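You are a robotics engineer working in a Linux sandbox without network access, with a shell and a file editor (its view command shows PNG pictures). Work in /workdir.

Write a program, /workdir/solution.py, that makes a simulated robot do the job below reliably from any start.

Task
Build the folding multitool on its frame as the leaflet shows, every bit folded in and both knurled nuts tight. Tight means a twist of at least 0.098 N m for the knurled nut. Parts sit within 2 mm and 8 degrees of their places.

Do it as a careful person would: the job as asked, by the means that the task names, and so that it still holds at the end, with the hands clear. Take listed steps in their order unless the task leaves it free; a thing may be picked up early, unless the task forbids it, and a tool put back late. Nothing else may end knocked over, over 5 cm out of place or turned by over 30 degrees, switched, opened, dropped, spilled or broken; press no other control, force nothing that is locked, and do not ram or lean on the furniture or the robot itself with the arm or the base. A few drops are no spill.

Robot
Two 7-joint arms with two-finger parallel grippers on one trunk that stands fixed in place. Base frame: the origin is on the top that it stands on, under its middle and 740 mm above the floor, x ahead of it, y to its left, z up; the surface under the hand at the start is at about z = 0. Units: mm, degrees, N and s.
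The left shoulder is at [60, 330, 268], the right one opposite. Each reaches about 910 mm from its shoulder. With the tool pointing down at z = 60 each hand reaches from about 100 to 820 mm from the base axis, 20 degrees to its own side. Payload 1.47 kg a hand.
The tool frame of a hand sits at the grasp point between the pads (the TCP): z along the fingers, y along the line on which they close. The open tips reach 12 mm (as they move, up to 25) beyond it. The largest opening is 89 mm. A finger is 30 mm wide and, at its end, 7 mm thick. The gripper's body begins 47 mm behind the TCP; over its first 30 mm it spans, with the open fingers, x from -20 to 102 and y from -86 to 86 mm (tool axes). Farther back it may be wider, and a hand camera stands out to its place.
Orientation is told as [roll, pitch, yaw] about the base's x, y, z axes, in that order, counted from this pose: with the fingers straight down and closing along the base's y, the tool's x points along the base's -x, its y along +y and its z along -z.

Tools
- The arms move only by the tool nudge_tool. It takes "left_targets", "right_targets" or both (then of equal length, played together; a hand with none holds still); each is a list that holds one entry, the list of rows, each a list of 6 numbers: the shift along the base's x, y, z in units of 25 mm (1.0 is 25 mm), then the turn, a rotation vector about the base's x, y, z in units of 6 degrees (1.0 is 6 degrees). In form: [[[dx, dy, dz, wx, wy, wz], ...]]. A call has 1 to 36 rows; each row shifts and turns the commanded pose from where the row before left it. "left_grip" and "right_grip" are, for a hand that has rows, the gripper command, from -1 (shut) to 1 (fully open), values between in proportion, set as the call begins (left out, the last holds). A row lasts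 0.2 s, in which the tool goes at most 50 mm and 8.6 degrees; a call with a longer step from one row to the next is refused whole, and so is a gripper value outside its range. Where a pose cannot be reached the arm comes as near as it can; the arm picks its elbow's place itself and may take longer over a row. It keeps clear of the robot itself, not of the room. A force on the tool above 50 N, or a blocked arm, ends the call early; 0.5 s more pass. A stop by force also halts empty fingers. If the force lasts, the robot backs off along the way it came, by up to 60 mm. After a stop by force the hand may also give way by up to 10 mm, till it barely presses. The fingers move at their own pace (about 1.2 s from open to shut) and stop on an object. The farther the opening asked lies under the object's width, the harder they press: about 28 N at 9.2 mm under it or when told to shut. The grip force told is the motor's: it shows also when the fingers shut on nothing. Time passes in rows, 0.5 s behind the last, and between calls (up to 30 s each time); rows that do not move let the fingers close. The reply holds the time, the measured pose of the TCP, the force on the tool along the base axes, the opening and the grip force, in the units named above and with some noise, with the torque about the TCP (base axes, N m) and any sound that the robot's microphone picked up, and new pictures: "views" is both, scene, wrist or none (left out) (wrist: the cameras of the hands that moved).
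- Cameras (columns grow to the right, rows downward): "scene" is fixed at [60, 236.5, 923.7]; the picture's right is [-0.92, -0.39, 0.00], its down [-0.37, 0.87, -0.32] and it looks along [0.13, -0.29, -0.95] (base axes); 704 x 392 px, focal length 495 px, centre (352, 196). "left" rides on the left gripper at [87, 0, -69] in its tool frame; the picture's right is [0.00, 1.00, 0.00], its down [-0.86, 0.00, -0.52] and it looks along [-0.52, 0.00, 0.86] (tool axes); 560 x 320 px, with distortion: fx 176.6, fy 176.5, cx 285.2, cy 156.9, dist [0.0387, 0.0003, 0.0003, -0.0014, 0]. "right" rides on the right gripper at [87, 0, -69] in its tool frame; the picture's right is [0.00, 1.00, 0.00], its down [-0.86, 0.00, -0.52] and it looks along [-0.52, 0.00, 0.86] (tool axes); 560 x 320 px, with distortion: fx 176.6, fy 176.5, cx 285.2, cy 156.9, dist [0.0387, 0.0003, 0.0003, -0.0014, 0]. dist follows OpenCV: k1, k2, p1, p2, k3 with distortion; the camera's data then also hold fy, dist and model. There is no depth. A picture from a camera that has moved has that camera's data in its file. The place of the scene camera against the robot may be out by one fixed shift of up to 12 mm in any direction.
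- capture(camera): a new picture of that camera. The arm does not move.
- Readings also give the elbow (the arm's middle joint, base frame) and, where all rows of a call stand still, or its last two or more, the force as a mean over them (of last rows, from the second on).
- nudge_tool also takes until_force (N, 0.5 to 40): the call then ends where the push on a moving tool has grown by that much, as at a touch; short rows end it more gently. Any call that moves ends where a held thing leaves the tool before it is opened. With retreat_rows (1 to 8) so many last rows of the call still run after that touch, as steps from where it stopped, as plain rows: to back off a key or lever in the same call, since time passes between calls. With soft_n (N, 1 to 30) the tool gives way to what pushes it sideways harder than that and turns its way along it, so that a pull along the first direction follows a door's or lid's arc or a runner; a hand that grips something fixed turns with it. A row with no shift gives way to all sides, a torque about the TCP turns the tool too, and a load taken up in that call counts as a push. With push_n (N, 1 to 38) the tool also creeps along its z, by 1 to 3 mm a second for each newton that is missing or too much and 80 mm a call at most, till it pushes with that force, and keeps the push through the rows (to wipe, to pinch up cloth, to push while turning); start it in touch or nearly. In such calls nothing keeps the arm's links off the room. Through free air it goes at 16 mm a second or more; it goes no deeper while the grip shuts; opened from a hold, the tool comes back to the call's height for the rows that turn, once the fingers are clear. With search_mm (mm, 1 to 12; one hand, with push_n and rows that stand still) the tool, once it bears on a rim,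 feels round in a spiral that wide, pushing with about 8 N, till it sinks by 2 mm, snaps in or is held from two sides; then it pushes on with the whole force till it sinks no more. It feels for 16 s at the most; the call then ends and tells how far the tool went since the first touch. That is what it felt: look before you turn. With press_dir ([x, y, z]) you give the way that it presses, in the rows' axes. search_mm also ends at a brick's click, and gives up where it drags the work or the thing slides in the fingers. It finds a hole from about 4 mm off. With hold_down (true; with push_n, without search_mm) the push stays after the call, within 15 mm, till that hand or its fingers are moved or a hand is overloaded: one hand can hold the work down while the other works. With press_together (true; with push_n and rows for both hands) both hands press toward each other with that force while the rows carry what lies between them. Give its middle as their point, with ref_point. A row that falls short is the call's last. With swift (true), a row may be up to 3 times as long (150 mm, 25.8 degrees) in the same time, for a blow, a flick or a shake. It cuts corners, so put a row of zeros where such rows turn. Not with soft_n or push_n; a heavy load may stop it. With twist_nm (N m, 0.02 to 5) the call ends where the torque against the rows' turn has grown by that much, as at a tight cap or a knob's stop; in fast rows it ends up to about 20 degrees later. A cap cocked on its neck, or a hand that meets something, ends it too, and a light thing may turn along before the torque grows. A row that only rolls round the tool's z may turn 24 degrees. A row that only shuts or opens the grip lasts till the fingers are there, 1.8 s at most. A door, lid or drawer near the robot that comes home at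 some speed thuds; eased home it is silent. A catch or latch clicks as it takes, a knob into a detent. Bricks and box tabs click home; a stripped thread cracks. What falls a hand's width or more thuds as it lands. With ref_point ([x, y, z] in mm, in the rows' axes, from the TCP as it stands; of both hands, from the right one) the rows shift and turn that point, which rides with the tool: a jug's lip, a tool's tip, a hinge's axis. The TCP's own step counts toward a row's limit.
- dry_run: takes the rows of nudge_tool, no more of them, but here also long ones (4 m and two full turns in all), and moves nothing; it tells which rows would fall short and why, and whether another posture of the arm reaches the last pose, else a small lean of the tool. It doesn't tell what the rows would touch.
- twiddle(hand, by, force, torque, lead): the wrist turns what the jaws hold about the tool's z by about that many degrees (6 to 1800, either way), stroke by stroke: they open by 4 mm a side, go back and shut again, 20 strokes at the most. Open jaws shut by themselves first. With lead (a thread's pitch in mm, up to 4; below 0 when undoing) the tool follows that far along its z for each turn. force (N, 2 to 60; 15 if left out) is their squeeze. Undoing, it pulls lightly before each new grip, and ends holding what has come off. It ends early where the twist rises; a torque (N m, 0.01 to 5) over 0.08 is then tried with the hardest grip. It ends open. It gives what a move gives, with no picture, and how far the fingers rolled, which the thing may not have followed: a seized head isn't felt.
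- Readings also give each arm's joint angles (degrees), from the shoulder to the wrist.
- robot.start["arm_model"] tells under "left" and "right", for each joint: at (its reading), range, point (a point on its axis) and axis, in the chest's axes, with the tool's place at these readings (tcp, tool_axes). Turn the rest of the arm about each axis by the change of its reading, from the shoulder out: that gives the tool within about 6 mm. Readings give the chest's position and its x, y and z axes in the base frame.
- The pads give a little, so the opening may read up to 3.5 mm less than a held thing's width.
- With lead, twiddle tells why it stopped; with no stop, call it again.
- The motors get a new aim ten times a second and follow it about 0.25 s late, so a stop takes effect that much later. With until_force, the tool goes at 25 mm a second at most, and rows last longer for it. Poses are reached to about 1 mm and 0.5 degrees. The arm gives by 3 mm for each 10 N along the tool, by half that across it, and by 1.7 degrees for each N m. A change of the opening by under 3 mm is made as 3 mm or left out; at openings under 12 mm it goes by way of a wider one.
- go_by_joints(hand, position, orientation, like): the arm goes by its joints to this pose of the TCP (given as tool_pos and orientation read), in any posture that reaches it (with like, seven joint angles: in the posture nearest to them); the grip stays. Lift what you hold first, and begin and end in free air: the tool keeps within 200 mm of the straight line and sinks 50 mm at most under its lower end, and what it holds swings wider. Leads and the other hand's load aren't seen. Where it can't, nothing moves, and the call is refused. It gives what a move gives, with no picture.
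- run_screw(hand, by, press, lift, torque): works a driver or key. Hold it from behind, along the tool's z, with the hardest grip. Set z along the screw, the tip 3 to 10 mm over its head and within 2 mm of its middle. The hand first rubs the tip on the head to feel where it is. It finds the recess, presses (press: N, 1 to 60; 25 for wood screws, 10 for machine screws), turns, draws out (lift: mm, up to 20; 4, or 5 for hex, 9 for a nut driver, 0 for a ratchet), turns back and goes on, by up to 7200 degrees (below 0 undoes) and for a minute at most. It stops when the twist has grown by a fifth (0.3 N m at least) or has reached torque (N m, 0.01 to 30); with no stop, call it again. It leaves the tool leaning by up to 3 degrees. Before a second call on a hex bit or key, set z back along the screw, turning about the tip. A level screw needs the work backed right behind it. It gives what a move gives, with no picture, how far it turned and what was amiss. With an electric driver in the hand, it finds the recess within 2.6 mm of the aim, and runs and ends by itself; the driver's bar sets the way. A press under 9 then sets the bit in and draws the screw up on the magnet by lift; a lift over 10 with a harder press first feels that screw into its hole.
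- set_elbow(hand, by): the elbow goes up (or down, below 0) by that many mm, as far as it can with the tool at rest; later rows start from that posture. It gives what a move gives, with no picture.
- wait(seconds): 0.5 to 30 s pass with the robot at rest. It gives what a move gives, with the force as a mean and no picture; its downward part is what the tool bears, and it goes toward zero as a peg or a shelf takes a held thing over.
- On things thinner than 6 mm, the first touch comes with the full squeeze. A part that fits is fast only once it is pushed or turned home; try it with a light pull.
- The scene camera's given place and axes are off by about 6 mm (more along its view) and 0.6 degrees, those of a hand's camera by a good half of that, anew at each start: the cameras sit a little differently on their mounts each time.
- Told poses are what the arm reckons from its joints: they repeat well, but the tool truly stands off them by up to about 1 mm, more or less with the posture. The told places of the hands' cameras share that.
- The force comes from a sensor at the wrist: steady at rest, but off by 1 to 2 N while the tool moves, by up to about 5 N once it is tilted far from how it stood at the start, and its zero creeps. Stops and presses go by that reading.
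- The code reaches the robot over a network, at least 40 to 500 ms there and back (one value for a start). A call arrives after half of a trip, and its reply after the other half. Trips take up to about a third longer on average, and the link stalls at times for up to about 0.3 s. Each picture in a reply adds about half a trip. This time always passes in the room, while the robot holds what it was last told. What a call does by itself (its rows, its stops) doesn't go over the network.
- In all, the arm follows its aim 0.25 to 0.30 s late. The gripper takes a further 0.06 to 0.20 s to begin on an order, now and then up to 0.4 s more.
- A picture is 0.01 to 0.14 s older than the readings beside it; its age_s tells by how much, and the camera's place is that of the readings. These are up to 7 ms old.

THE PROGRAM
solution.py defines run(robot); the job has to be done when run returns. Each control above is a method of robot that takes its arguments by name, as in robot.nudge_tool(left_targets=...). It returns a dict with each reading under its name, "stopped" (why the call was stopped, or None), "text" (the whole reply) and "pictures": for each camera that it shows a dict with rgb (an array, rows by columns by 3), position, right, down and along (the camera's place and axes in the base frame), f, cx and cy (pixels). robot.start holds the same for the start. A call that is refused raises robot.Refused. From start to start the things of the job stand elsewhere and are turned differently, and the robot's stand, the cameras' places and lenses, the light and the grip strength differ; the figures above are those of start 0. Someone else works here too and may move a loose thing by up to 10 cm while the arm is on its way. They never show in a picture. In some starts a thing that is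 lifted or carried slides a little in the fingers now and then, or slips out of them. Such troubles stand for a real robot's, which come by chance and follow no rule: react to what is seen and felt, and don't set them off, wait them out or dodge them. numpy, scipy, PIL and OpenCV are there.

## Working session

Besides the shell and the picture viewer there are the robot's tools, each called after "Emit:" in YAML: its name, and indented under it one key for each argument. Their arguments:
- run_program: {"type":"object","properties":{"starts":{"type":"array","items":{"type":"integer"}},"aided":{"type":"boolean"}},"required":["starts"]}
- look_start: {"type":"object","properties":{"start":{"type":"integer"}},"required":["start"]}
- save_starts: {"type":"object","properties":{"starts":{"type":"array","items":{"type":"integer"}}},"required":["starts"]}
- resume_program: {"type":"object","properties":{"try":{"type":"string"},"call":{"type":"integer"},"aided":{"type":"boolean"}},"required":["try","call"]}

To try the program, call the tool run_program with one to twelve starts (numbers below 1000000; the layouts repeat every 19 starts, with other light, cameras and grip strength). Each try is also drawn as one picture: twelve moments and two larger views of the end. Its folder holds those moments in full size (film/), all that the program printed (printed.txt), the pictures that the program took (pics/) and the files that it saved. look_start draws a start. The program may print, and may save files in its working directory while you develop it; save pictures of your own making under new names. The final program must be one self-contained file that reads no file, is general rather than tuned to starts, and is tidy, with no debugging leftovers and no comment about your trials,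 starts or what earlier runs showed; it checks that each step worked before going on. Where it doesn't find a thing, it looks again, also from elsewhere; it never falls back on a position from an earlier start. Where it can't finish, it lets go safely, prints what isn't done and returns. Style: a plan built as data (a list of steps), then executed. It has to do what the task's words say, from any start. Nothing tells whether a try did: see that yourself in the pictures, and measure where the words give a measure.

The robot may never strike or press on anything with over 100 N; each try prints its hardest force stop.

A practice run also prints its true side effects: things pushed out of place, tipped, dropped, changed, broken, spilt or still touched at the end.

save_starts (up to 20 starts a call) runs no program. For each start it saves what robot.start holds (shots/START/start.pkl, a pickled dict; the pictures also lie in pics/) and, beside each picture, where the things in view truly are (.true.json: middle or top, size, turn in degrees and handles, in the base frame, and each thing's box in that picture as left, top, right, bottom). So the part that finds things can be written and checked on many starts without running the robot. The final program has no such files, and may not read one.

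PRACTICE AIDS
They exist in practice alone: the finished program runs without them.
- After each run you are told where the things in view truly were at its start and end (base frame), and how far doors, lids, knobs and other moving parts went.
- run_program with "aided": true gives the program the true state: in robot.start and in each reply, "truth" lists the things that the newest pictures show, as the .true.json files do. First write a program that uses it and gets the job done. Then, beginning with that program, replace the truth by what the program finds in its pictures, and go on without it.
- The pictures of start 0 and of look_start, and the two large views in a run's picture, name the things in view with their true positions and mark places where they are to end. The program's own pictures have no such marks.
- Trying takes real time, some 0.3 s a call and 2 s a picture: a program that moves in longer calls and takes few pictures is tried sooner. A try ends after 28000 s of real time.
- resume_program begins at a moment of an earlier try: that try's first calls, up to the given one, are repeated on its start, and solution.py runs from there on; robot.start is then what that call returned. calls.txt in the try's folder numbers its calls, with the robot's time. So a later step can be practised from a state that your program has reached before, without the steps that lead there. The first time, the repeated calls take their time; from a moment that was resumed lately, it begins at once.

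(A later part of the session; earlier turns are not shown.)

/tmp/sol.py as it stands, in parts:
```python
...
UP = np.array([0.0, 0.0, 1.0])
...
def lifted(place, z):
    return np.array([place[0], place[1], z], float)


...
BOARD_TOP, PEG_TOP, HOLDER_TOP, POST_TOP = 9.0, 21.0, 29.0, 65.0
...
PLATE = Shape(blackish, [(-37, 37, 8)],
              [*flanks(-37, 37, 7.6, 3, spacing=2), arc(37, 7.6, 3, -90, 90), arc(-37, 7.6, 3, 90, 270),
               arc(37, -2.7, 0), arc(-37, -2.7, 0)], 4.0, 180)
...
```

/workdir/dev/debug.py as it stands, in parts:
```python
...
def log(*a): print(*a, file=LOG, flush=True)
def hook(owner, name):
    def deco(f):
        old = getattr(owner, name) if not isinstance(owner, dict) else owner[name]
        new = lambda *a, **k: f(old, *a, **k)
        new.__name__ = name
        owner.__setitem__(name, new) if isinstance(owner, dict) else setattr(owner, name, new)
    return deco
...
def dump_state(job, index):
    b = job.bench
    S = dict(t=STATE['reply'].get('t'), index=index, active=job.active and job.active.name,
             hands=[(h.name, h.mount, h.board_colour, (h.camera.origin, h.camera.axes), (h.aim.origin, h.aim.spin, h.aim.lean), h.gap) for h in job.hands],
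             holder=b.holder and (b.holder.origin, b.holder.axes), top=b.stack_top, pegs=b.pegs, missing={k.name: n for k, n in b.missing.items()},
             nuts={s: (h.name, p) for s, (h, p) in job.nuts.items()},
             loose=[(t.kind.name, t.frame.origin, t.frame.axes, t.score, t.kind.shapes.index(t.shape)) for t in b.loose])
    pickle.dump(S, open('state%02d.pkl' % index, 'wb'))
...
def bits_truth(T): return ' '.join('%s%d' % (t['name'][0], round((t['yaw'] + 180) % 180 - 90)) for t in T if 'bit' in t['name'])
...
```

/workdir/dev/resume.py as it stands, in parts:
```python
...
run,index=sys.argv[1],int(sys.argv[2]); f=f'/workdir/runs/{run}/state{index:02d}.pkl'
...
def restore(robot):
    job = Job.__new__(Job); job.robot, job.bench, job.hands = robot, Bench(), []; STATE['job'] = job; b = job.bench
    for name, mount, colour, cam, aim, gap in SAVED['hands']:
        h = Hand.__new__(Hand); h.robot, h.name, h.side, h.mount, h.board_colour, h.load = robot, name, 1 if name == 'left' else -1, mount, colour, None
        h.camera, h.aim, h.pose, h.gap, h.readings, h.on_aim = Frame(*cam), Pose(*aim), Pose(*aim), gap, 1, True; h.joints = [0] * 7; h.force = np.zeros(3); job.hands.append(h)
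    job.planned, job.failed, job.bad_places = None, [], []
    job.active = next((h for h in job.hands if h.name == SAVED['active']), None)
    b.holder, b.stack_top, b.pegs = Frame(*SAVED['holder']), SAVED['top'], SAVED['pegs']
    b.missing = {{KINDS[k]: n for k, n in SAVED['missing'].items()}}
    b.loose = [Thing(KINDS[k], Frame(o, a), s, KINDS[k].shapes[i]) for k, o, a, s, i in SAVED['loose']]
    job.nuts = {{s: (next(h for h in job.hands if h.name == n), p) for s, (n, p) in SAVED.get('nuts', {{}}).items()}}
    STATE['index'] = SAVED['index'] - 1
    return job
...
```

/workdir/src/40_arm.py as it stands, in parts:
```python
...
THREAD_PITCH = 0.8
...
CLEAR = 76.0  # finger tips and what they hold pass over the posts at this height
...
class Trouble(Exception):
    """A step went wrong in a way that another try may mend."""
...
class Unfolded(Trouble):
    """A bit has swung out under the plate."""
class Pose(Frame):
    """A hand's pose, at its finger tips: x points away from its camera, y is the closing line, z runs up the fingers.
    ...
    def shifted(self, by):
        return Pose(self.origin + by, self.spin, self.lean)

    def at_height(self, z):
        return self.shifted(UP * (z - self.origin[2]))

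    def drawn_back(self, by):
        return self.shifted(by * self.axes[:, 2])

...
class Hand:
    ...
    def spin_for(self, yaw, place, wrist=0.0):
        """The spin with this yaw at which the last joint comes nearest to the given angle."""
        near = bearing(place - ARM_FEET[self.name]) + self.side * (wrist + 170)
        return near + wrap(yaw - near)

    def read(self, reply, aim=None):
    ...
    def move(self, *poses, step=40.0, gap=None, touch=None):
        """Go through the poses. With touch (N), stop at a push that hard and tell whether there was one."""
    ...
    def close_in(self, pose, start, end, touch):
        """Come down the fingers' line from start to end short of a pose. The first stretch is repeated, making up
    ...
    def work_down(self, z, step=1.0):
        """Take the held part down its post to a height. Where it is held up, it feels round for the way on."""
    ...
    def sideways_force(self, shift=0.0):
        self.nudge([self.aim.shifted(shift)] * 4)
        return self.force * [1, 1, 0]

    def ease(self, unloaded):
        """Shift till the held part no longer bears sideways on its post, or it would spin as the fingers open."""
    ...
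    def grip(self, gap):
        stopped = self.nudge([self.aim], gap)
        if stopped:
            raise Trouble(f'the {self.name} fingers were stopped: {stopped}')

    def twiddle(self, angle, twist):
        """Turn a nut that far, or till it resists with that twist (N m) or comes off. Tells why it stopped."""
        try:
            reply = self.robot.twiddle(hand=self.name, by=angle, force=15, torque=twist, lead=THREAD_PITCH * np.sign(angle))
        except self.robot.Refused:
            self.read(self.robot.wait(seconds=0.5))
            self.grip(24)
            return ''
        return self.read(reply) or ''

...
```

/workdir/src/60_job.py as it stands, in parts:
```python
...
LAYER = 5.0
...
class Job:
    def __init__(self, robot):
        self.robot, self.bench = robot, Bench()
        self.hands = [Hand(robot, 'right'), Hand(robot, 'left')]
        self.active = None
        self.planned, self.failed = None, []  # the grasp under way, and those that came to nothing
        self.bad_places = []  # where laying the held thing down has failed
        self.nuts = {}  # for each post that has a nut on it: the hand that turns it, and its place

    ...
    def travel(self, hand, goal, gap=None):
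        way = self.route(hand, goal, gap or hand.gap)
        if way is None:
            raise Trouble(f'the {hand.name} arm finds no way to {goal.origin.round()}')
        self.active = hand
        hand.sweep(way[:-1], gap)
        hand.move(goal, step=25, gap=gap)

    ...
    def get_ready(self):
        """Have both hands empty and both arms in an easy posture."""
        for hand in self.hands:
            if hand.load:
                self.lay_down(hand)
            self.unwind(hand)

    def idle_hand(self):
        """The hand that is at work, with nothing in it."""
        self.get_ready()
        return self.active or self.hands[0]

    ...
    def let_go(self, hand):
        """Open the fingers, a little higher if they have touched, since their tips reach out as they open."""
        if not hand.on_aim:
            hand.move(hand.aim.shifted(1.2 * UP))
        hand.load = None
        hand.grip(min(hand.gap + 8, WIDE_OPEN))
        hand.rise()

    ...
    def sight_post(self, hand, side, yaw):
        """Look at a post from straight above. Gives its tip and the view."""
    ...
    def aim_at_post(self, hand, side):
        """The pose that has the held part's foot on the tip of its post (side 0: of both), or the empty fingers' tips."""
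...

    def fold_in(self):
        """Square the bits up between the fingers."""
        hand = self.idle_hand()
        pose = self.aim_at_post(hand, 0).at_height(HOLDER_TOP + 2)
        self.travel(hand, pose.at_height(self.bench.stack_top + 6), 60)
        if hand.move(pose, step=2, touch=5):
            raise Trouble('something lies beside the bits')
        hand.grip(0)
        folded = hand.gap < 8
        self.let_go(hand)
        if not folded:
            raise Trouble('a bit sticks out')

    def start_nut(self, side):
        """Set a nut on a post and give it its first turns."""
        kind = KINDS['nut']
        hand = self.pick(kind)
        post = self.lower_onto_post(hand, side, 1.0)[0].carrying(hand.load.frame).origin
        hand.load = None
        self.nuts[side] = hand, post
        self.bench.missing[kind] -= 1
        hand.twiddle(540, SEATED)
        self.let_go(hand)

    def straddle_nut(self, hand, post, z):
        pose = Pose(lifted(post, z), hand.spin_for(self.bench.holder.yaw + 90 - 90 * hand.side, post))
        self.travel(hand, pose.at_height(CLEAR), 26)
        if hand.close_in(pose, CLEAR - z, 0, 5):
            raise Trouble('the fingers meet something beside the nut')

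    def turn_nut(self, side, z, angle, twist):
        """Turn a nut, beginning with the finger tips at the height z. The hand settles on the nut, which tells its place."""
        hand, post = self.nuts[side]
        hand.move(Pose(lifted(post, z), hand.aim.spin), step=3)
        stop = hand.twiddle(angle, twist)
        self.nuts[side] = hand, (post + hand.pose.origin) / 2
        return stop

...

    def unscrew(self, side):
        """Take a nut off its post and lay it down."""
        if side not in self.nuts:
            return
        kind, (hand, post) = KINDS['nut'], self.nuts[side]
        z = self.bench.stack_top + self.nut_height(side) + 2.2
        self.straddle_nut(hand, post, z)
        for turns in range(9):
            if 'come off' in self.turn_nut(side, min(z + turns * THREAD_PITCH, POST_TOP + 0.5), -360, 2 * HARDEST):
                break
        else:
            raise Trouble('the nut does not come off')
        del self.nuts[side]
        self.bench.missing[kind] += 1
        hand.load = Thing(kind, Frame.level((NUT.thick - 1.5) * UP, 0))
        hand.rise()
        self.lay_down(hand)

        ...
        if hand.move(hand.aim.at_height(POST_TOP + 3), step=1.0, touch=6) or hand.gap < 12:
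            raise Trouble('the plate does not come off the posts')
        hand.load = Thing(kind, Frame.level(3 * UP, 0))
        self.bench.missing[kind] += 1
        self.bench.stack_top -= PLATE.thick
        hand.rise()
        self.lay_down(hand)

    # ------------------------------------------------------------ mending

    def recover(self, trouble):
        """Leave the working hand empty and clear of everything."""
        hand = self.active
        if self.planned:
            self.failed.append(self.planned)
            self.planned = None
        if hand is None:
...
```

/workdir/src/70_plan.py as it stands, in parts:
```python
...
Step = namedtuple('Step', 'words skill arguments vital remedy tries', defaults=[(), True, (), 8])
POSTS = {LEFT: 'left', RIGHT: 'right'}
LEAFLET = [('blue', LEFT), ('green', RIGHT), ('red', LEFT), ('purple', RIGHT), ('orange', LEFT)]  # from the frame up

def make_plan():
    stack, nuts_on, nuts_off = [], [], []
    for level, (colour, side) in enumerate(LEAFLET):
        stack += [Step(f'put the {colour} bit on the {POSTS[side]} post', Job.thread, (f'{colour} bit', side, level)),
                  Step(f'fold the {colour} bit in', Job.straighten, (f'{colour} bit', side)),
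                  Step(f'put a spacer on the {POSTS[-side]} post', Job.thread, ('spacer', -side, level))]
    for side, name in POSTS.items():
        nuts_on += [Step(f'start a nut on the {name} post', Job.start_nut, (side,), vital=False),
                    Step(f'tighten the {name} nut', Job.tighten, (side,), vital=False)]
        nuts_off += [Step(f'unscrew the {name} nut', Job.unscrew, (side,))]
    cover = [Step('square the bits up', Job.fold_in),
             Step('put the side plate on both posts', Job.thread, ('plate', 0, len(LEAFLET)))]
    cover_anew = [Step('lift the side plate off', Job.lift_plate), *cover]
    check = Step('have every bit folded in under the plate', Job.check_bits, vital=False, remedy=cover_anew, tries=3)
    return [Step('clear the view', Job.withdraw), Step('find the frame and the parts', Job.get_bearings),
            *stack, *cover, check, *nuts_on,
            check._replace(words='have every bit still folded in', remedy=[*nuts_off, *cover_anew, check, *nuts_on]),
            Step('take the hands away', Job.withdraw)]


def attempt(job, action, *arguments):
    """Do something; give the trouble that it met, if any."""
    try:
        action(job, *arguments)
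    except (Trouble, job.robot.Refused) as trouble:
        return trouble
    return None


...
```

View /workdir/runs/034_start38/film.png

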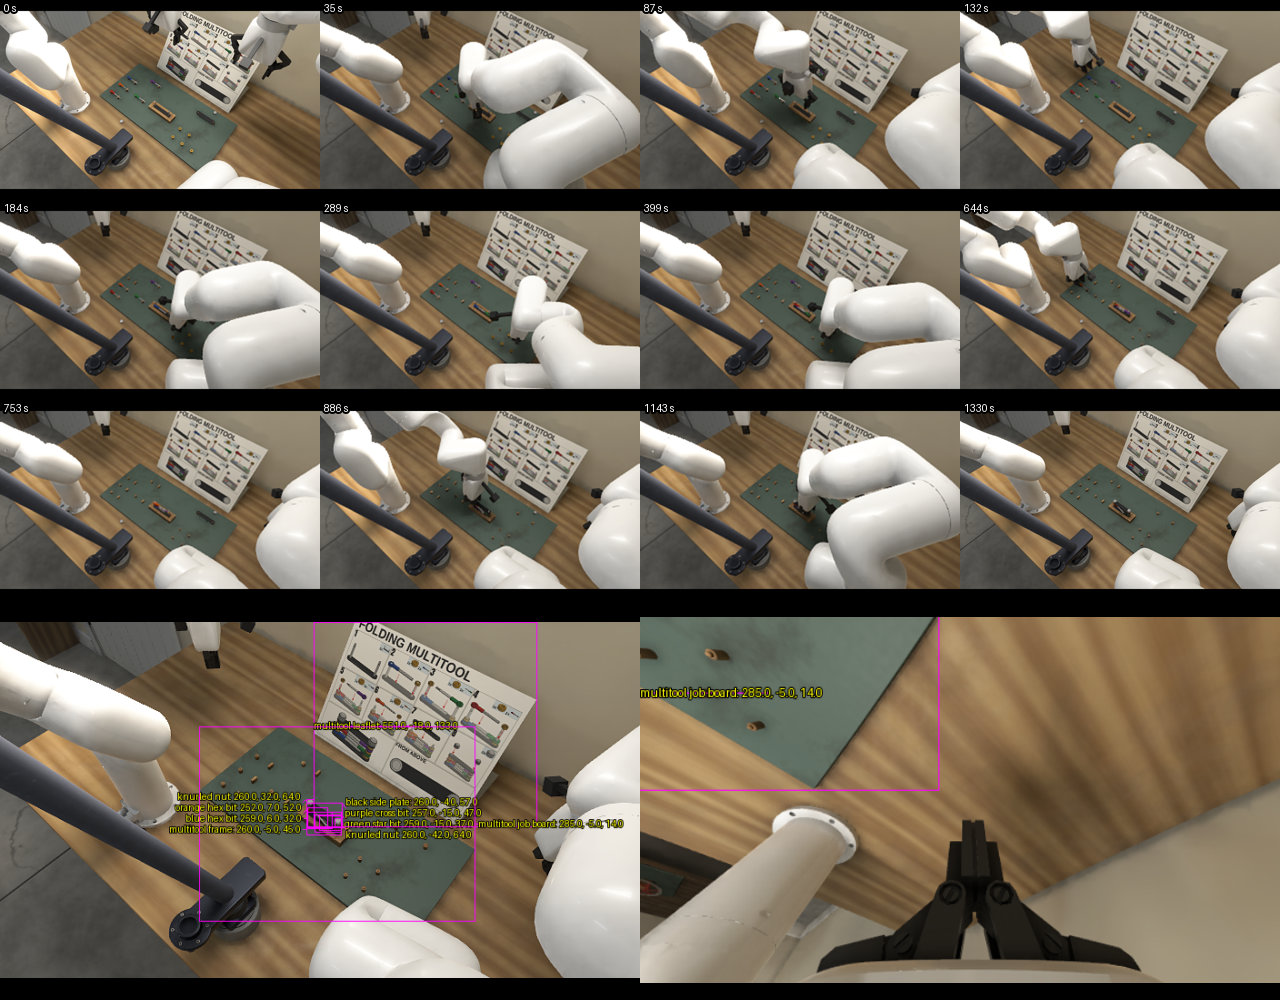

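```bash
cd /workdir && cp -r src /tmp/src_bak2 && cat dev/ed.py && python3 - <<'E'
import sys; sys.path.insert(0,'dev')
import re
p='src/60_job.py'; s=open(p).read()
a=s.index('    def fold_in(self):'); b=s.index('    def start_nut(self')
s=s[:a]+'''    def pinch(self, hand, pose):
        """Shut the fingers on the stack from both sides. Gives the gap that is left."""
        self.travel(hand, pose.drawn_back(self.bench.stack_top + 6 - pose.origin[2]), 60)
        if hand.move(pose, step=2, touch=5):
            raise Trouble('something lies beside the bits')
        hand.grip(0)
        gap = hand.gap
        self.let_go(hand)
        return gap

    def fold_in(self):
        """Square the bits up between the fingers."""
        hand = self.idle_hand()
        self.middle = hand, self.aim_at_post(hand, 0).at_height(HOLDER_TOP + 2)
        if self.pinch(*self.middle) > 8:
            raise Trouble('a bit sticks out')

    def tuck_in(self, edge):
        """Push the bits back under the plate. Where the hand leans out over an edge, its finger gets in beneath it."""
        self.get_ready()
        hand, pose = self.middle
        if edge:
            lean = -30 * edge * self.bench.holder.axes[:, 0]
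            pose = Pose(lifted(pose.origin, self.bench.stack_top - PLATE.thick / 2), pose.spin, lean).drawn_back(-7.5)
        if self.pinch(hand, pose) > 17.5:
            raise Trouble('a bit does not go under the plate')

'''+s[b:]
a=s.index('    def unscrew(self'); b=s.index('    # ------------------------------------------------------------ mending')
s=s[:a]+s[b:]
s=s.replace("        self.nuts = {}  #","        self.middle = None  # the hand that has squared the bits up, and its pose then\n        self.nuts = {}  #")
open(p,'w').write(s)
p='src/70_plan.py'; s=open(p).read()
a=s.index('def make_plan'); b=s.index('def attempt')
s=s[:a]+'''def make_plan():
    stack, nuts = [], []
    for level, (colour, side) in enumerate(LEAFLET):
        stack += [Step(f'put the {colour} bit on the {POSTS[side]} post', Job.thread, (f'{colour} bit', side, level)),
                  Step(f'fold the {colour} bit in', Job.straighten, (f'{colour} bit', side)),
                  Step(f'put a spacer on the {POSTS[-side]} post', Job.thread, ('spacer', -side, level))]
    for side, name in POSTS.items():
        nuts += [Step(f'start a nut on the {name} post', Job.start_nut, (side,), vital=False),
                 Step(f'tighten the {name} nut', Job.tighten, (side,), vital=False)]
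    tucks = [Step('push the bits back under the plate', Job.tuck_in, (edge,), vital=False, tries=2) for edge in (0, -1, 1)]
    check = Step('have every bit folded in', Job.check_bits, vital=False, remedy=tucks, tries=3)
    return [Step('clear the view', Job.withdraw), Step('find the frame and the parts', Job.get_bearings), *stack,
            Step('square the bits up', Job.fold_in),
            Step('put the side plate on both posts', Job.thread, ('plate', 0, len(LEAFLET))),
            check, *nuts, check, Step('take the hands away', Job.withdraw)]


'''+s[b:]
open(p,'w').write(s)
p='src/40_arm.py'; s=open(p).read()
s=s.replace('till it resists with that twist (N m) or comes off.','till it resists with that twist (N m).').replace('lead=THREAD_PITCH * np.sign(angle))','lead=THREAD_PITCH)')
open(p,'w').write(s)
E
cat > dev/exp13.py <<'E'

SAB = {}
def skew_bit(job, name, side, angle):
    hand = job.active
    place = lifted(job.sight_post(hand, side, hand.aim.spin)[0], job.bench.stack_top - LAYER + 1.2)
    pose = Pose(place, hand.spin_for(job.bench.holder.yaw + 90 - 90 * hand.side, place))
    job.travel(hand, pose.at_height(CLEAR), 25); unloaded = hand.sideways_force()
    hand.close_in(pose, CLEAR - place[2], 0, 5); hand.grip(0)
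    hand.move(hand.aim.shifted(2 * UP), step=1.0, touch=10); hand.move(Pose(hand.aim.origin, hand.aim.spin + angle))
    hand.work_down(place[2] + 0.6); hand.ease(unloaded); job.let_go(hand)
@hook(Job, '__init__')
def _(old, j, robot):
    old(j, robot); rng = np.random.default_rng(int(np.asarray(robot.start['pictures']['left']['rgb']).sum()))
    SAB.update(name=str(rng.choice(['orange bit', 'orange bit', 'purple bit'])), angle=float(rng.choice([9, 11, 16, 28]) * rng.choice([-1, 1])), late=bool(rng.random() < 0.7), folds=0, checks=0, trace=False)
    log('SABOTAGE', SAB); print(SAB)
@hook(Job, 'straighten')
def straighten(old, j, name, side):
    old(j, name, side)
    if name == SAB['name']: skew_bit(j, name, side, SAB['angle'])
@hook(Job, 'fold_in')
def _(old, j):
    hand = j.idle_hand(); j.middle = hand, j.aim_at_post(hand, 0).at_height(HOLDER_TOP + 2)
@hook(Job, 'check_bits')
def _(old, j):
    SAB['checks'] += 1; SAB['trace'] = True
    try: old(j)
    except Unfolded:
        if SAB['checks'] > 1 or not SAB['late']: raise
    else:
        if len(j.nuts) == 2 and not SAB.get('forced'):
            SAB['forced'] = True; raise Unfolded('forced')
def state_of(T):
    return bits_truth(T) + ' ' + ' '.join('%s%s y%s t%s' % (t['name'].split()[-1][:2], t['centre'], t['yaw'], t['tilt']) for t in T if t['name'].split()[-1] in ('frame', 'plate'))
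@hook(Hand, 'read')
def _(old, h, reply, aim=None):
    st = old(h, reply, aim)
    if SAB.get('trace'):
        s = state_of(reply.get('truth', []))
        if s != SAB.get('last'): log('      NOW', s)
        SAB['last'] = s
    return st
@hook(Job, 'tuck_in')
def _(old, j, edge):
    try: old(j, edge)
    finally:
        if edge == 1 and len(j.nuts) == 2:
            for side in (1, -1):
                hand, post = j.nuts[side]; j.straddle_nut(hand, post, j.bench.stack_top + 4)
                log('RETEST', j.turn_nut(side, j.bench.stack_top + 2.3, 45, 0.105)); j.let_go(hand)
E
sed -i "s/nuts={s: (h.name, p) for s, (h, p) in job.nuts.items()},/nuts={s: (h.name, p) for s, (h, p) in job.nuts.items()}, middle=job.middle and (job.middle[0].name, job.middle[1].origin, job.middle[1].spin),/" dev/debug.py
sed -i "s/^    STATE\['index'\] = SAVED\['index'\] - 1/    m = SAVED.get('middle'); job.middle = m and (next(h for h in job.hands if h.name == m[0]), Pose(m[1], m[2]))\n&/" dev/resume.py
dev/build.sh debug exp13; sed -n '/^def attempt/,$p' src/70_plan.py | head -5
```

```text
def sub(f,*pairs):
    s=open(f).read()
    for a,b in zip(pairs[::2],pairs[1::2]):
        assert s.count(a)==1,(f,a,s.count(a))
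        s=s.replace(a,b)
    open(f,'w').write(s)
def between(f,a,b,new):
    s=open(f).read(); i=s.index(a); j=s.index(b,i) if b else len(s)
    open(f,'w').write(s[:i]+new+s[j:])
def attempt(job, action, *arguments):
    """Do something; give the trouble that it met, if any."""
    try:
        action(job, *arguments)
    except (Trouble, job.robot.Refused) as trouble:
```

Emit:
run_program:
  starts: [57,59,60,62,64,66,70,75]
  aided: true

```text
start 57: the program ran to its end; ended at 1664 s after 971 calls; force stops 0; side effects: tool frame tipped; picture: runs/039_start57/film.png
truly, at the start (base frame, mm): blue hex bit middle [305.0, 214.0, 24.0], turned -90.0 degrees; green star bit middle [250.0, 113.0, 24.0], turned -90.0 degrees; red hex bit middle [195.0, 213.0, 24.0], turned -90.0 degrees; purple cross bit middle [360.0, 114.0, 24.0], turned -90.0 degrees; brass spacer middle [243.0, -115.0, 24.0], turned -90.0 degrees; orange hex bit middle [250.0, 213.0, 24.0], turned -90.0 degrees; brass spacer middle [243.0, -160.0, 24.0], turned -90.0 degrees; black side plate middle [355.0, -165.0, 23.0], turned -90.0 degrees; knurled nut middle [119.0, 100.0, 5.0], turned -78.0 degrees; knurled nut middle [406.0, -182.0, 14.0], turned -155.0 degrees; multitool leaflet middle [551.0, -18.0, 133.0], turned -92.0 degrees; multitool frame middle [260.0, -5.0, 45.0], turned -90.0 degrees; multitool job board middle [285.0, -5.0, 14.0], turned -90.0 degrees
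truly, at the end (base frame, mm): blue hex bit middle [348.0, 4.0, 17.0], turned -93.0 degrees; red hex bit middle [338.0, 4.0, 20.0], turned -93.0 degrees; purple cross bit middle [331.0, -17.0, 17.0], turned 87.0 degrees; orange hex bit middle [327.0, 5.0, 14.0], turned -93.0 degrees; black side plate middle [322.0, -6.0, 17.0], turned -93.0 degrees; knurled nut middle [317.0, 32.0, 17.0], turned -93.0 degrees; knurled nut middle [313.0, -42.0, 17.0], turned -101.0 degrees; multitool frame middle [334.0, -6.0, 17.0], turned -93.0 degrees; multitool leaflet middle [551.0, -18.0, 133.0], turned -92.0 degrees; multitool job board middle [285.0, -5.0, 14.0], turned -90.0 degrees
{'name': 'orange bit', 'angle': -28.0, 'late': True, 'folds': 0, 'checks': 0, 'trace': False}
have every bit folded in: a bit sticks out beside the plate
have every bit folded in: forced
The multitool is built, with every bit folded in and both nuts tight.

start 59: the program ran to its end; ended at 1516 s after 938 calls; force stops 0; side effects: none; picture: runs/039_start59/film.png
truly, at the start (base frame, mm): blue hex bit middle [355.0, 263.0, 24.0], turned -90.0 degrees; brass spacer middle [245.0, -65.0, 24.0], turned -90.0 degrees; green star bit middle [300.0, 163.0, 24.0], turned -90.0 degrees; brass spacer middle [245.0, -110.0, 24.0], turned -90.0 degrees; red hex bit middle [245.0, 263.0, 24.0], turned -90.0 degrees; brass spacer middle [245.0, -155.0, 24.0], turned -90.0 degrees; purple cross bit middle [410.0, 163.0, 24.0], turned -90.0 degrees; brass spacer middle [293.0, -65.0, 24.0], turned -90.0 degrees; orange hex bit middle [300.0, 263.0, 24.0], turned -90.0 degrees; brass spacer middle [293.0, -110.0, 24.0], turned -90.0 degrees; black side plate middle [405.0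, -115.0, 23.0], turned -90.0 degrees; knurled nut middle [461.0, 45.0, 14.0], turned -85.0 degrees; knurled nut middle [205.0, -31.0, 14.0], turned 86.0 degrees; multitool leaflet middle [597.0, 56.0, 133.0], turned -90.0 degrees; multitool frame middle [310.0, 45.0, 45.0], turned -90.0 degrees; multitool job board middle [335.0, 45.0, 14.0], turned -90.0 degrees
truly, at the end (base frame, mm): blue hex bit middle [309.0, 55.0, 32.0], turned -92.0 degrees; red hex bit middle [308.0, 55.0, 42.0], turned -94.0 degrees; orange hex bit middle [312.0, 56.0, 52.0], turned -85.0 degrees; black side plate middle [310.0, 45.0, 57.0], turned -90.0 degrees; knurled nut middle [310.0, 8.0, 64.0], turned -136.0 degrees; knurled nut middle [310.0, 82.0, 64.0], turned 78.0 degrees; multitool frame middle [310.0, 45.0, 45.0], turned -90.0 degrees; multitool job board middle [335.0, 45.0, 14.0], turned -90.0 degrees; multitool leaflet middle [597.0, 56.0, 133.0], turned -90.0 degrees
{'name': 'orange bit', 'angle': 9.0, 'late': True, 'folds': 0, 'checks': 0, 'trace': False}
have every bit folded in: a bit sticks out beside the plate
have every bit folded in: forced
The multitool is built, with every bit folded in and both nuts tight.

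start 60: the program ran to its end; ended at 1886 s after 1046 calls; force stops 0; side effects: none; picture: runs/039_start60/film.png
truly, at the start (base frame, mm): blue hex bit middle [305.0, 264.0, 24.0], turned -90.0 degrees; brass spacer middle [195.0, -65.0, 24.0], turned -90.0 degrees; green star bit middle [250.0, 163.0, 24.0], turned -90.0 degrees; brass spacer middle [195.0, -110.0, 24.0], turned -90.0 degrees; red hex bit middle [195.0, 263.0, 24.0], turned -90.0 degrees; brass spacer middle [195.0, -155.0, 24.0], turned -90.0 degrees; purple cross bit middle [360.0, 164.0, 24.0], turned -90.0 degrees; brass spacer middle [243.0, -65.0, 24.0], turned -90.0 degrees; orange hex bit middle [250.0, 263.0, 24.0], turned -90.0 degrees; brass spacer middle [243.0, -110.0, 24.0], turned -90.0 degrees; black side plate middle [355.0, -115.0, 23.0], turned -90.0 degrees; knurled nut middle [218.0, 86.0, 14.0], turned 39.0 degrees; knurled nut middle [115.0, -81.0, 5.0], turned 18.0 degrees; multitool leaflet middle [543.0, 71.0, 133.0], turned -88.0 degrees; multitool frame middle [260.0, 45.0, 45.0], turned -90.0 degrees; multitool job board middle [285.0, 45.0, 14.0], turned -90.0 degrees
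truly, at the end (base frame, mm): blue hex bit middle [258.0, 55.0, 32.0], turned -92.0 degrees; red hex bit middle [258.0, 55.0, 42.0], turned -92.0 degrees; orange hex bit middle [262.0, 56.0, 52.0], turned -85.0 degrees; black side plate middle [260.0, 45.0, 57.0], turned -89.0 degrees; knurled nut middle [259.0, 82.0, 64.0], turned 123.0 degrees; knurled nut middle [260.0, 8.0, 64.0], turned 9.0 degrees; multitool leaflet middle [543.0, 71.0, 133.0], turned -88.0 degrees; multitool frame middle [260.0, 45.0, 45.0], turned -89.0 degrees; multitool job board middle [285.0, 45.0, 14.0], turned -90.0 degrees
{'name': 'orange bit', 'angle': 28.0, 'late': True, 'folds': 0, 'checks': 0, 'trace': False}
have every bit folded in: a bit sticks out beside the plate
have every bit folded in: forced
The multitool is built, with every bit folded in and both nuts tight.

start 62: the program ran to its end; ended at 1393 s after 923 calls; force stops 0; side effects: none; picture: runs/039_start62/film.png
truly, at the start (base frame, mm): blue hex bit middle [355.0, 214.0, 24.0], turned -90.0 degrees; brass spacer middle [245.0, -115.0, 24.0], turned -90.0 degrees; green star bit middle [300.0, 114.0, 24.0], turned -90.0 degrees; brass spacer middle [245.0, -160.0, 24.0], turned -90.0 degrees; red hex bit middle [245.0, 214.0, 24.0], turned -90.0 degrees; brass spacer middle [245.0, -205.0, 24.0], turned -90.0 degrees; purple cross bit middle [410.0, 114.0, 24.0], turned -90.0 degrees; brass spacer middle [293.0, -115.0, 24.0], turned -90.0 degrees; orange hex bit middle [300.0, 214.0, 24.0], turned -90.0 degrees; brass spacer middle [293.0, -160.0, 24.0], turned -90.0 degrees; black side plate middle [405.0, -165.0, 23.0], turned -90.0 degrees; knurled nut middle [407.0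, -216.0, 14.0], turned 17.0 degrees; knurled nut middle [201.0, 61.0, 14.0], turned -156.0 degrees; multitool leaflet middle [610.0, 29.0, 133.0], turned -89.0 degrees; multitool frame middle [310.0, -5.0, 45.0], turned -90.0 degrees; multitool job board middle [335.0, -5.0, 14.0], turned -90.0 degrees
truly, at the end (base frame, mm): blue hex bit middle [310.0, 5.0, 32.0], turned -89.0 degrees; black side plate middle [310.0, -5.0, 57.0], turned -89.0 degrees; knurled nut middle [310.0, -42.0, 64.0], turned -2.0 degrees; knurled nut middle [310.0, 32.0, 64.0], turned -163.0 degrees; multitool frame middle [310.0, -5.0, 45.0], turned -90.0 degrees; multitool job board middle [335.0, -5.0, 14.0], turned -90.0 degrees
{'name': 'orange bit', 'angle': -11.0, 'late': False, 'folds': 0, 'checks': 0, 'trace': False}
have every bit folded in: a bit sticks out beside the plate
have every bit folded in: forced
The multitool is built, with every bit folded in and both nuts tight.

start 64: the program ran to its end; ended at 1802 s after 964 calls; force stops 0; side effects: none; picture: runs/039_start64/film.png
truly, at the start (base frame, mm): blue hex bit middle [305.0, 164.0, 24.0], turned -90.0 degrees; green star bit middle [250.0, 63.0, 24.0], turned -90.0 degrees; red hex bit middle [195.0, 163.0, 24.0], turned -90.0 degrees; purple cross bit middle [360.0, 64.0, 24.0], turned -90.0 degrees; brass spacer middle [243.0, -165.0, 24.0], turned -90.0 degrees; orange hex bit middle [250.0, 163.0, 24.0], turned -90.0 degrees; brass spacer middle [243.0, -210.0, 24.0], turned -90.0 degrees; black side plate middle [355.0, -215.0, 23.0], turned -90.0 degrees; knurled nut middle [389.0, -395.0, 5.0], turned 136.0 degrees; multitool leaflet middle [547.0, -36.0, 133.0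], turned -88.0 degrees; multitool frame middle [260.0, -55.0, 45.0], turned -90.0 degrees; multitool job board middle [285.0, -55.0, 14.0], turned -90.0 degrees
truly, at the end (base frame, mm): purple cross bit middle [260.0, -66.0, 47.0], turned 89.0 degrees; orange hex bit middle [260.0, -45.0, 52.0], turned -90.0 degrees; black side plate middle [260.0, -55.0, 57.0], turned -90.0 degrees; knurled nut middle [260.0, -18.0, 64.0], turned 159.0 degrees; multitool frame middle [260.0, -55.0, 45.0], turned -90.0 degrees; multitool job board middle [285.0, -55.0, 14.0], turned -90.0 degrees; multitool leaflet middle [547.0, -36.0, 133.0], turned -88.0 degrees
{'name': 'purple bit', 'angle': -16.0, 'late': True, 'folds': 0, 'checks': 0, 'trace': False}
have every bit folded in: a bit sticks out beside the plate
have every bit folded in: a bit sticks out beside the plate
have every bit folded in: a bit sticks out beside the plate
Not done: have every bit folded in

start 66: the program ran to its end; ended at 1885 s after 1034 calls; force stops 0; side effects: tool frame tipped; picture: runs/039_start66/film.png
truly, at the start (base frame, mm): blue hex bit middle [305.0, 163.0, 24.0], turned -90.0 degrees; brass spacer middle [195.0, -165.0, 24.0], turned -90.0 degrees; green star bit middle [250.0, 63.0, 24.0], turned -90.0 degrees; brass spacer middle [195.0, -210.0, 24.0], turned -90.0 degrees; red hex bit middle [195.0, 163.0, 24.0], turned -90.0 degrees; brass spacer middle [195.0, -255.0, 24.0], turned -90.0 degrees; purple cross bit middle [360.0, 63.0, 24.0], turned -90.0 degrees; brass spacer middle [243.0, -165.0, 24.0], turned -90.0 degrees; orange hex bit middle [250.0, 163.0, 24.0], turned -90.0 degrees; brass spacer middle [243.0, -210.0, 24.0], turned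 -90.0 degrees; black side plate middle [355.0, -215.0, 23.0], turned -90.0 degrees; knurled nut middle [118.0, -175.0, 5.0], turned -43.0 degrees; knurled nut middle [8.0, -117.0, 5.0], turned 162.0 degrees; multitool leaflet middle [545.0, -35.0, 133.0], turned -89.0 degrees; multitool frame middle [260.0, -55.0, 45.0], turned -90.0 degrees; multitool job board middle [285.0, -55.0, 14.0], turned -90.0 degrees
truly, at the end (base frame, mm): green star bit middle [241.0, -63.0, 36.0], turned 86.0 degrees; red hex bit middle [238.0, -42.0, 33.0], turned -89.0 degrees; purple cross bit middle [234.0, -63.0, 28.0], turned 86.0 degrees; orange hex bit middle [227.0, -41.0, 29.0], turned -97.0 degrees; black side plate middle [226.0, -51.0, 23.0], turned -91.0 degrees; knurled nut middle [222.0, -14.0, 19.0], turned -121.0 degrees; knurled nut middle [221.0, -88.0, 16.0], turned -9.0 degrees; multitool frame middle [234.0, -52.0, 31.0], turned -91.0 degrees; multitool job board middle [285.0, -55.0, 14.0], turned -90.0 degrees; multitool leaflet middle [545.0, -35.0, 133.0], turned -89.0 degrees
{'name': 'orange bit', 'angle': 28.0, 'late': True, 'folds': 0, 'checks': 0, 'trace': False}
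put the orange bit on the left post: the orange bit slipped out of the fingers
have every bit folded in: a bit sticks out beside the plate
have every bit folded in: forced
have every bit folded in: a bit sticks out beside the plate
Not done: have every bit folded in

start 70: the program ran to its end; ended at 1695 s after 945 calls; force stops 0; side effects: none; picture: runs/039_start70/film.png
truly, at the start (base frame, mm): blue hex bit middle [355.0, 314.0, 24.0], turned -90.0 degrees; brass spacer middle [245.0, -15.0, 24.0], turned -90.0 degrees; green star bit middle [300.0, 214.0, 24.0], turned -90.0 degrees; brass spacer middle [245.0, -60.0, 24.0], turned -90.0 degrees; red hex bit middle [245.0, 313.0, 24.0], turned -90.0 degrees; brass spacer middle [245.0, -105.0, 24.0], turned -90.0 degrees; purple cross bit middle [410.0, 214.0, 24.0], turned -90.0 degrees; brass spacer middle [293.0, -15.0, 24.0], turned -90.0 degrees; orange hex bit middle [300.0, 314.0, 24.0], turned -90.0 degrees; brass spacer middle [293.0, -60.0, 24.0], turned -90.0 degrees; black side plate middle [405.0, -65.0, 23.0], turned -90.0 degrees; knurled nut middle [442.0, -145.0, 14.0], turned -52.0 degrees; knurled nut middle [168.0, -220.0, 5.0], turned -157.0 degrees; multitool frame middle [310.0, 95.0, 45.0], turned -90.0 degrees; multitool job board middle [335.0, 95.0, 14.0], turned -90.0 degrees; multitool leaflet middle [599.0, 99.0, 133.0], turned -89.0 degrees
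truly, at the end (base frame, mm): black side plate middle [310.0, 96.0, 57.0], turned -90.0 degrees; knurled nut middle [310.0, 132.0, 64.0], turned -56.0 degrees; knurled nut middle [310.0, 58.0, 64.0], turned -172.0 degrees; multitool job board middle [335.0, 95.0, 14.0], turned -90.0 degrees; multitool leaflet middle [599.0, 99.0, 133.0], turned -89.0 degrees
{'name': 'purple bit', 'angle': 28.0, 'late': False, 'folds': 0, 'checks': 0, 'trace': False}
have every bit folded in: a bit sticks out beside the plate
have every bit folded in: forced
The multitool is built, with every bit folded in and both nuts tight.

start 75: the program ran to its end; ended at 1551 s after 989 calls; force stops 0; side effects: none; picture: runs/039_start75/film.png
truly, at the start (base frame, mm): blue hex bit middle [305.0, 163.0, 24.0], turned -90.0 degrees; green star bit middle [250.0, 63.0, 24.0], turned -90.0 degrees; red hex bit middle [195.0, 163.0, 24.0], turned -90.0 degrees; purple cross bit middle [360.0, 63.0, 24.0], turned -90.0 degrees; brass spacer middle [243.0, -165.0, 24.0], turned -90.0 degrees; orange hex bit middle [250.0, 163.0, 24.0], turned -90.0 degrees; brass spacer middle [243.0, -210.0, 24.0], turned -90.0 degrees; black side plate middle [355.0, -215.0, 23.0], turned -90.0 degrees; knurled nut middle [196.0, -79.0, 14.0], turned 62.0 degrees; knurled nut middle [392.0, -248.0, 14.0], turned -64.0 degrees; multitool leaflet middle [553.0, -76.0, 133.0], turned -93.0 degrees; multitool frame middle [260.0, -55.0, 45.0], turned -90.0 degrees; multitool job board middle [285.0, -55.0, 14.0], turned -90.0 degrees
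truly, at the end (base frame, mm): blue hex bit middle [260.0, -45.0, 32.0], turned -90.0 degrees; red hex bit middle [260.0, -45.0, 42.0], turned -90.0 degrees; purple cross bit middle [260.0, -65.0, 47.0], turned 92.0 degrees; orange hex bit middle [259.0, -44.0, 52.0], turned -91.0 degrees; black side plate middle [260.0, -55.0, 57.0], turned -89.0 degrees; knurled nut middle [260.0, -18.0, 64.0], turned 102.0 degrees; knurled nut middle [261.0, -92.0, 64.0], turned -78.0 degrees; multitool frame middle [260.0, -55.0, 45.0], turned -89.0 degrees; multitool leaflet middle [553.0, -76.0, 133.0], turned -93.0 degrees; multitool job board middle [285.0, -55.0, 14.0], turned -90.0 degrees
{'name': 'purple bit', 'angle': 9.0, 'late': True, 'folds': 0, 'checks': 0, 'trace': False}
have every bit folded in: a bit sticks out beside the plate
have every bit folded in: forced
The multitool is built, with every bit folded in and both nuts tight.
```

```bash
cd /workdir && for s in 57 66; do echo "#### $s"; awk '/^== check_bits/{c++} c>=2' runs/039_start$s/log.txt | grep -E '^==|NOW|TROUBLE|PROT|RETEST|stopped|force' | cut -c1-170 | head -48; done
```

```text
#### 57
== check_bits
PROT 0.20 -1 75 b2 g-1 r2 p0 o-22
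PROT 2.21 1 76 b2 g-1 r2 p0 o-22
PROT 2.54 1 77 b2 g-1 r2 p0 o-22
TROUBLE a bit sticks out beside the plate
== recover a bit sticks out beside the plate
== tuck_in 0
      NOW b3 g-1 r8 p-1 o-6 pl[263.0, -5.0, 59.0] y-90.0 t9 fr[261.0, -5.0, 47.0] y-90.0 t9
      NOW b2 g-1 r8 p-1 o-6 pl[262.0, -5.0, 59.0] y-90.0 t9 fr[260.0, -5.0, 48.0] y-90.0 t9
      NOW b2 g-1 r8 p-1 o-6 pl[265.0, -5.0, 58.0] y-90.0 t16 fr[262.0, -5.0, 46.0] y-90.0 t16
      NOW b3 g-1 r8 p-1 o-6 pl[265.0, -5.0, 58.0] y-90.0 t16 fr[262.0, -5.0, 46.0] y-90.0 t16
      NOW b2 g-1 r8 p-1 o-6 pl[265.0, -5.0, 58.0] y-90.0 t16 fr[262.0, -5.0, 46.0] y-90.0 t16
== tuck_in -1
      NOW b2 g-1 r7 p-1 o-6 pl[262.0, -5.0, 59.0] y-90.0 t20 fr[258.0, -5.0, 48.0] y-90.0 t20
      NOW b2 g-1 r7 p-1 o-5 pl[266.0, -4.0, 57.0] y-90.0 t28 fr[261.0, -5.0, 46.0] y-90.0 t28
      NOW b2 g-1 r7 p-1 o-5 pl[266.0, -5.0, 57.0] y-90.0 t27 fr[261.0, -5.0, 46.0] y-90.0 t27
      NOW b-3 g-3 r-3 p-3 o-3 pl[322.0, -6.0, 17.0] y-93.0 t89 fr[334.0, -6.0, 17.0] y-93.0 t89
== tuck_in 1
RETEST the jaws are shut, and hold nothing
RETEST the jaws are shut, and hold nothing
== check_bits
PROT 0.06 -1 78 b-3 g-3 r-3 p-3 o-3
PROT 0.00 1 79 b-3 g-3 r-3 p-3 o-3
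TROUBLE forced
== recover forced
== tuck_in 0
== tuck_in -1
== tuck_in 1
RETEST the jaws are shut, and hold nothing
RETEST the jaws are shut, and hold nothing
== check_bits
PROT 0.19 -1 80 b-3 g-3 r-3 p-3 o-3
PROT 0.00 1 81 b-3 g-3 r-3 p-3 o-3
== withdraw
#### 66
== check_bits
PROT 2.60 -1 82 b1 g2 r1 p5 o30
PROT 4.43 -1 83 b1 g2 r1 p5 o30
TROUBLE a bit sticks out beside the plate
== recover a bit sticks out beside the plate
== tuck_in 0
      NOW b0 g1 r0 p5 o30 pl[260.0, -55.0, 57.0] y-90.0 t0 fr[260.0, -55.0, 45.0] y-90.0 t0
      NOW b-7 g1 r-7 p4 o6 pl[260.0, -55.0, 60.0] y-91.0 t3 fr[260.0, -55.0, 48.0] y-90.0 t3
      NOW b-6 g1 r-6 p4 o7 pl[256.0, -55.0, 58.0] y-90.0 t11 fr[258.0, -55.0, 47.0] y-90.0 t11
      NOW b-6 g1 r-6 p4 o7 pl[256.0, -55.0, 59.0] y-90.0 t11 fr[258.0, -55.0, 47.0] y-90.0 t11
      NOW b8 g1 r8 p-2 o-5 pl[218.0, -56.0, 22.0] y-88.0 t176 fr[219.0, -56.0, 33.0] y-88.0 t176
== tuck_in -1
      NOW b8 g1 r8 p-2 o-5 pl[218.0, -56.0, 21.0] y-88.0 t180 fr[218.0, -56.0, 33.0] y-88.0 t180
== tuck_in 1
      NOW b8 g1 r8 p-2 o-5 pl[220.0, -56.0, 22.0] y-88.0 t171 fr[222.0, -56.0, 34.0] y-88.0 t171
      NOW b7 g1 r7 p-2 o-4 pl[224.0, -56.0, 22.0] y-88.0 t151 fr[230.0, -56.0, 33.0] y-88.0 t151
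      NOW b5 g0 r5 p-3 o-5 pl[226.0, -55.0, 23.0] y-89.0 t142 fr[233.0, -55.0, 32.0] y-89.0 t142
      NOW b5 g-1 r5 p-3 o-5 pl[225.0, -56.0, 22.0] y-90.0 t142 fr[233.0, -56.0, 31.0] y-90.0 t142
      NOW b5 g0 r5 p-3 o-5 pl[225.0, -56.0, 22.0] y-89.0 t142 fr[233.0, -56.0, 31.0] y-89.0 t142
RETEST the jaws are shut, and hold nothing
RETEST the jaws are shut, and hold nothing
== check_bits
PROT 1.46 -1 84 b5 g0 r5 p-3 o-5
PROT 0.61 -1 85 b5 g0 r5 p-3 o-5
PROT 0.91 1 86 b5 g0 r5 p-3 o-5
TROUBLE forced
== recover forced
== tuck_in 0
      NOW b-1 g0 r-1 p0 o1 pl[231.0, -56.0, 38.0] y-90.0 t83 fr[243.0, -56.0, 36.0] y-90.0 t83
      NOW b-1 g0 r-1 p0 o1 pl[231.0, -56.0, 37.0] y-90.0 t84 fr[243.0, -56.0, 36.0] y-90.0 t84
      NOW b-1 g0 r-1 p-1 o-1 pl[229.0, -56.0, 36.0] y-91.0 t90 fr[241.0, -56.0, 35.0] y-91.0 t90
      NOW b0 g-1 r0 p-1 o-1 pl[227.0, -53.0, 33.0] y-90.0 t97 fr[238.0, -54.0, 35.0] y-90.0 t97
      NOW b-3 g-3 r-3 p-3 o-4 pl[229.0, -53.0, 34.0] y-93.0 t97 fr[241.0, -54.0, 35.0] y-93.0 t97
      NOW b2 g-4 r2 p-4 o-6 pl[227.0, -52.0, 23.0] y-91.0 t139 fr[235.0, -52.0, 32.0] y-91.0 t139
== tuck_in -1
== tuck_in 1
      NOW b1 g-4 r1 p-4 o-7 pl[227.0, -51.0, 23.0] y-92.0 t137 fr[235.0, -52.0, 31.0] y-92.0 t137
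      NOW b1 g-4 r1 p-4 o-7 pl[227.0, -51.0, 23.0] y-91.0 t137 fr[235.0, -52.0, 31.0] y-92.0 t137
      NOW b1 g-4 r1 p-4 o-7 pl[226.0, -51.0, 23.0] y-91.0 t137 fr[234.0, -52.0, 31.0] y-91.0 t137
RETEST the jaws are shut, and hold nothing
RETEST the jaws are shut, and hold nothing
== check_bits
PROT 1.35 -1 87 b1 g-4 r1 p-4 o-7
PROT 0.57 -1 88 b1 g-4 r1 p-4 o-7
PROT 1.68 1 89 b1 g-4 r1 p-4 o-7
PROT 2.71 1 90 b1 g-4 r1 p-4 o-7
TROUBLE a bit sticks out beside the plate
== recover a bit sticks out beside the plate
```

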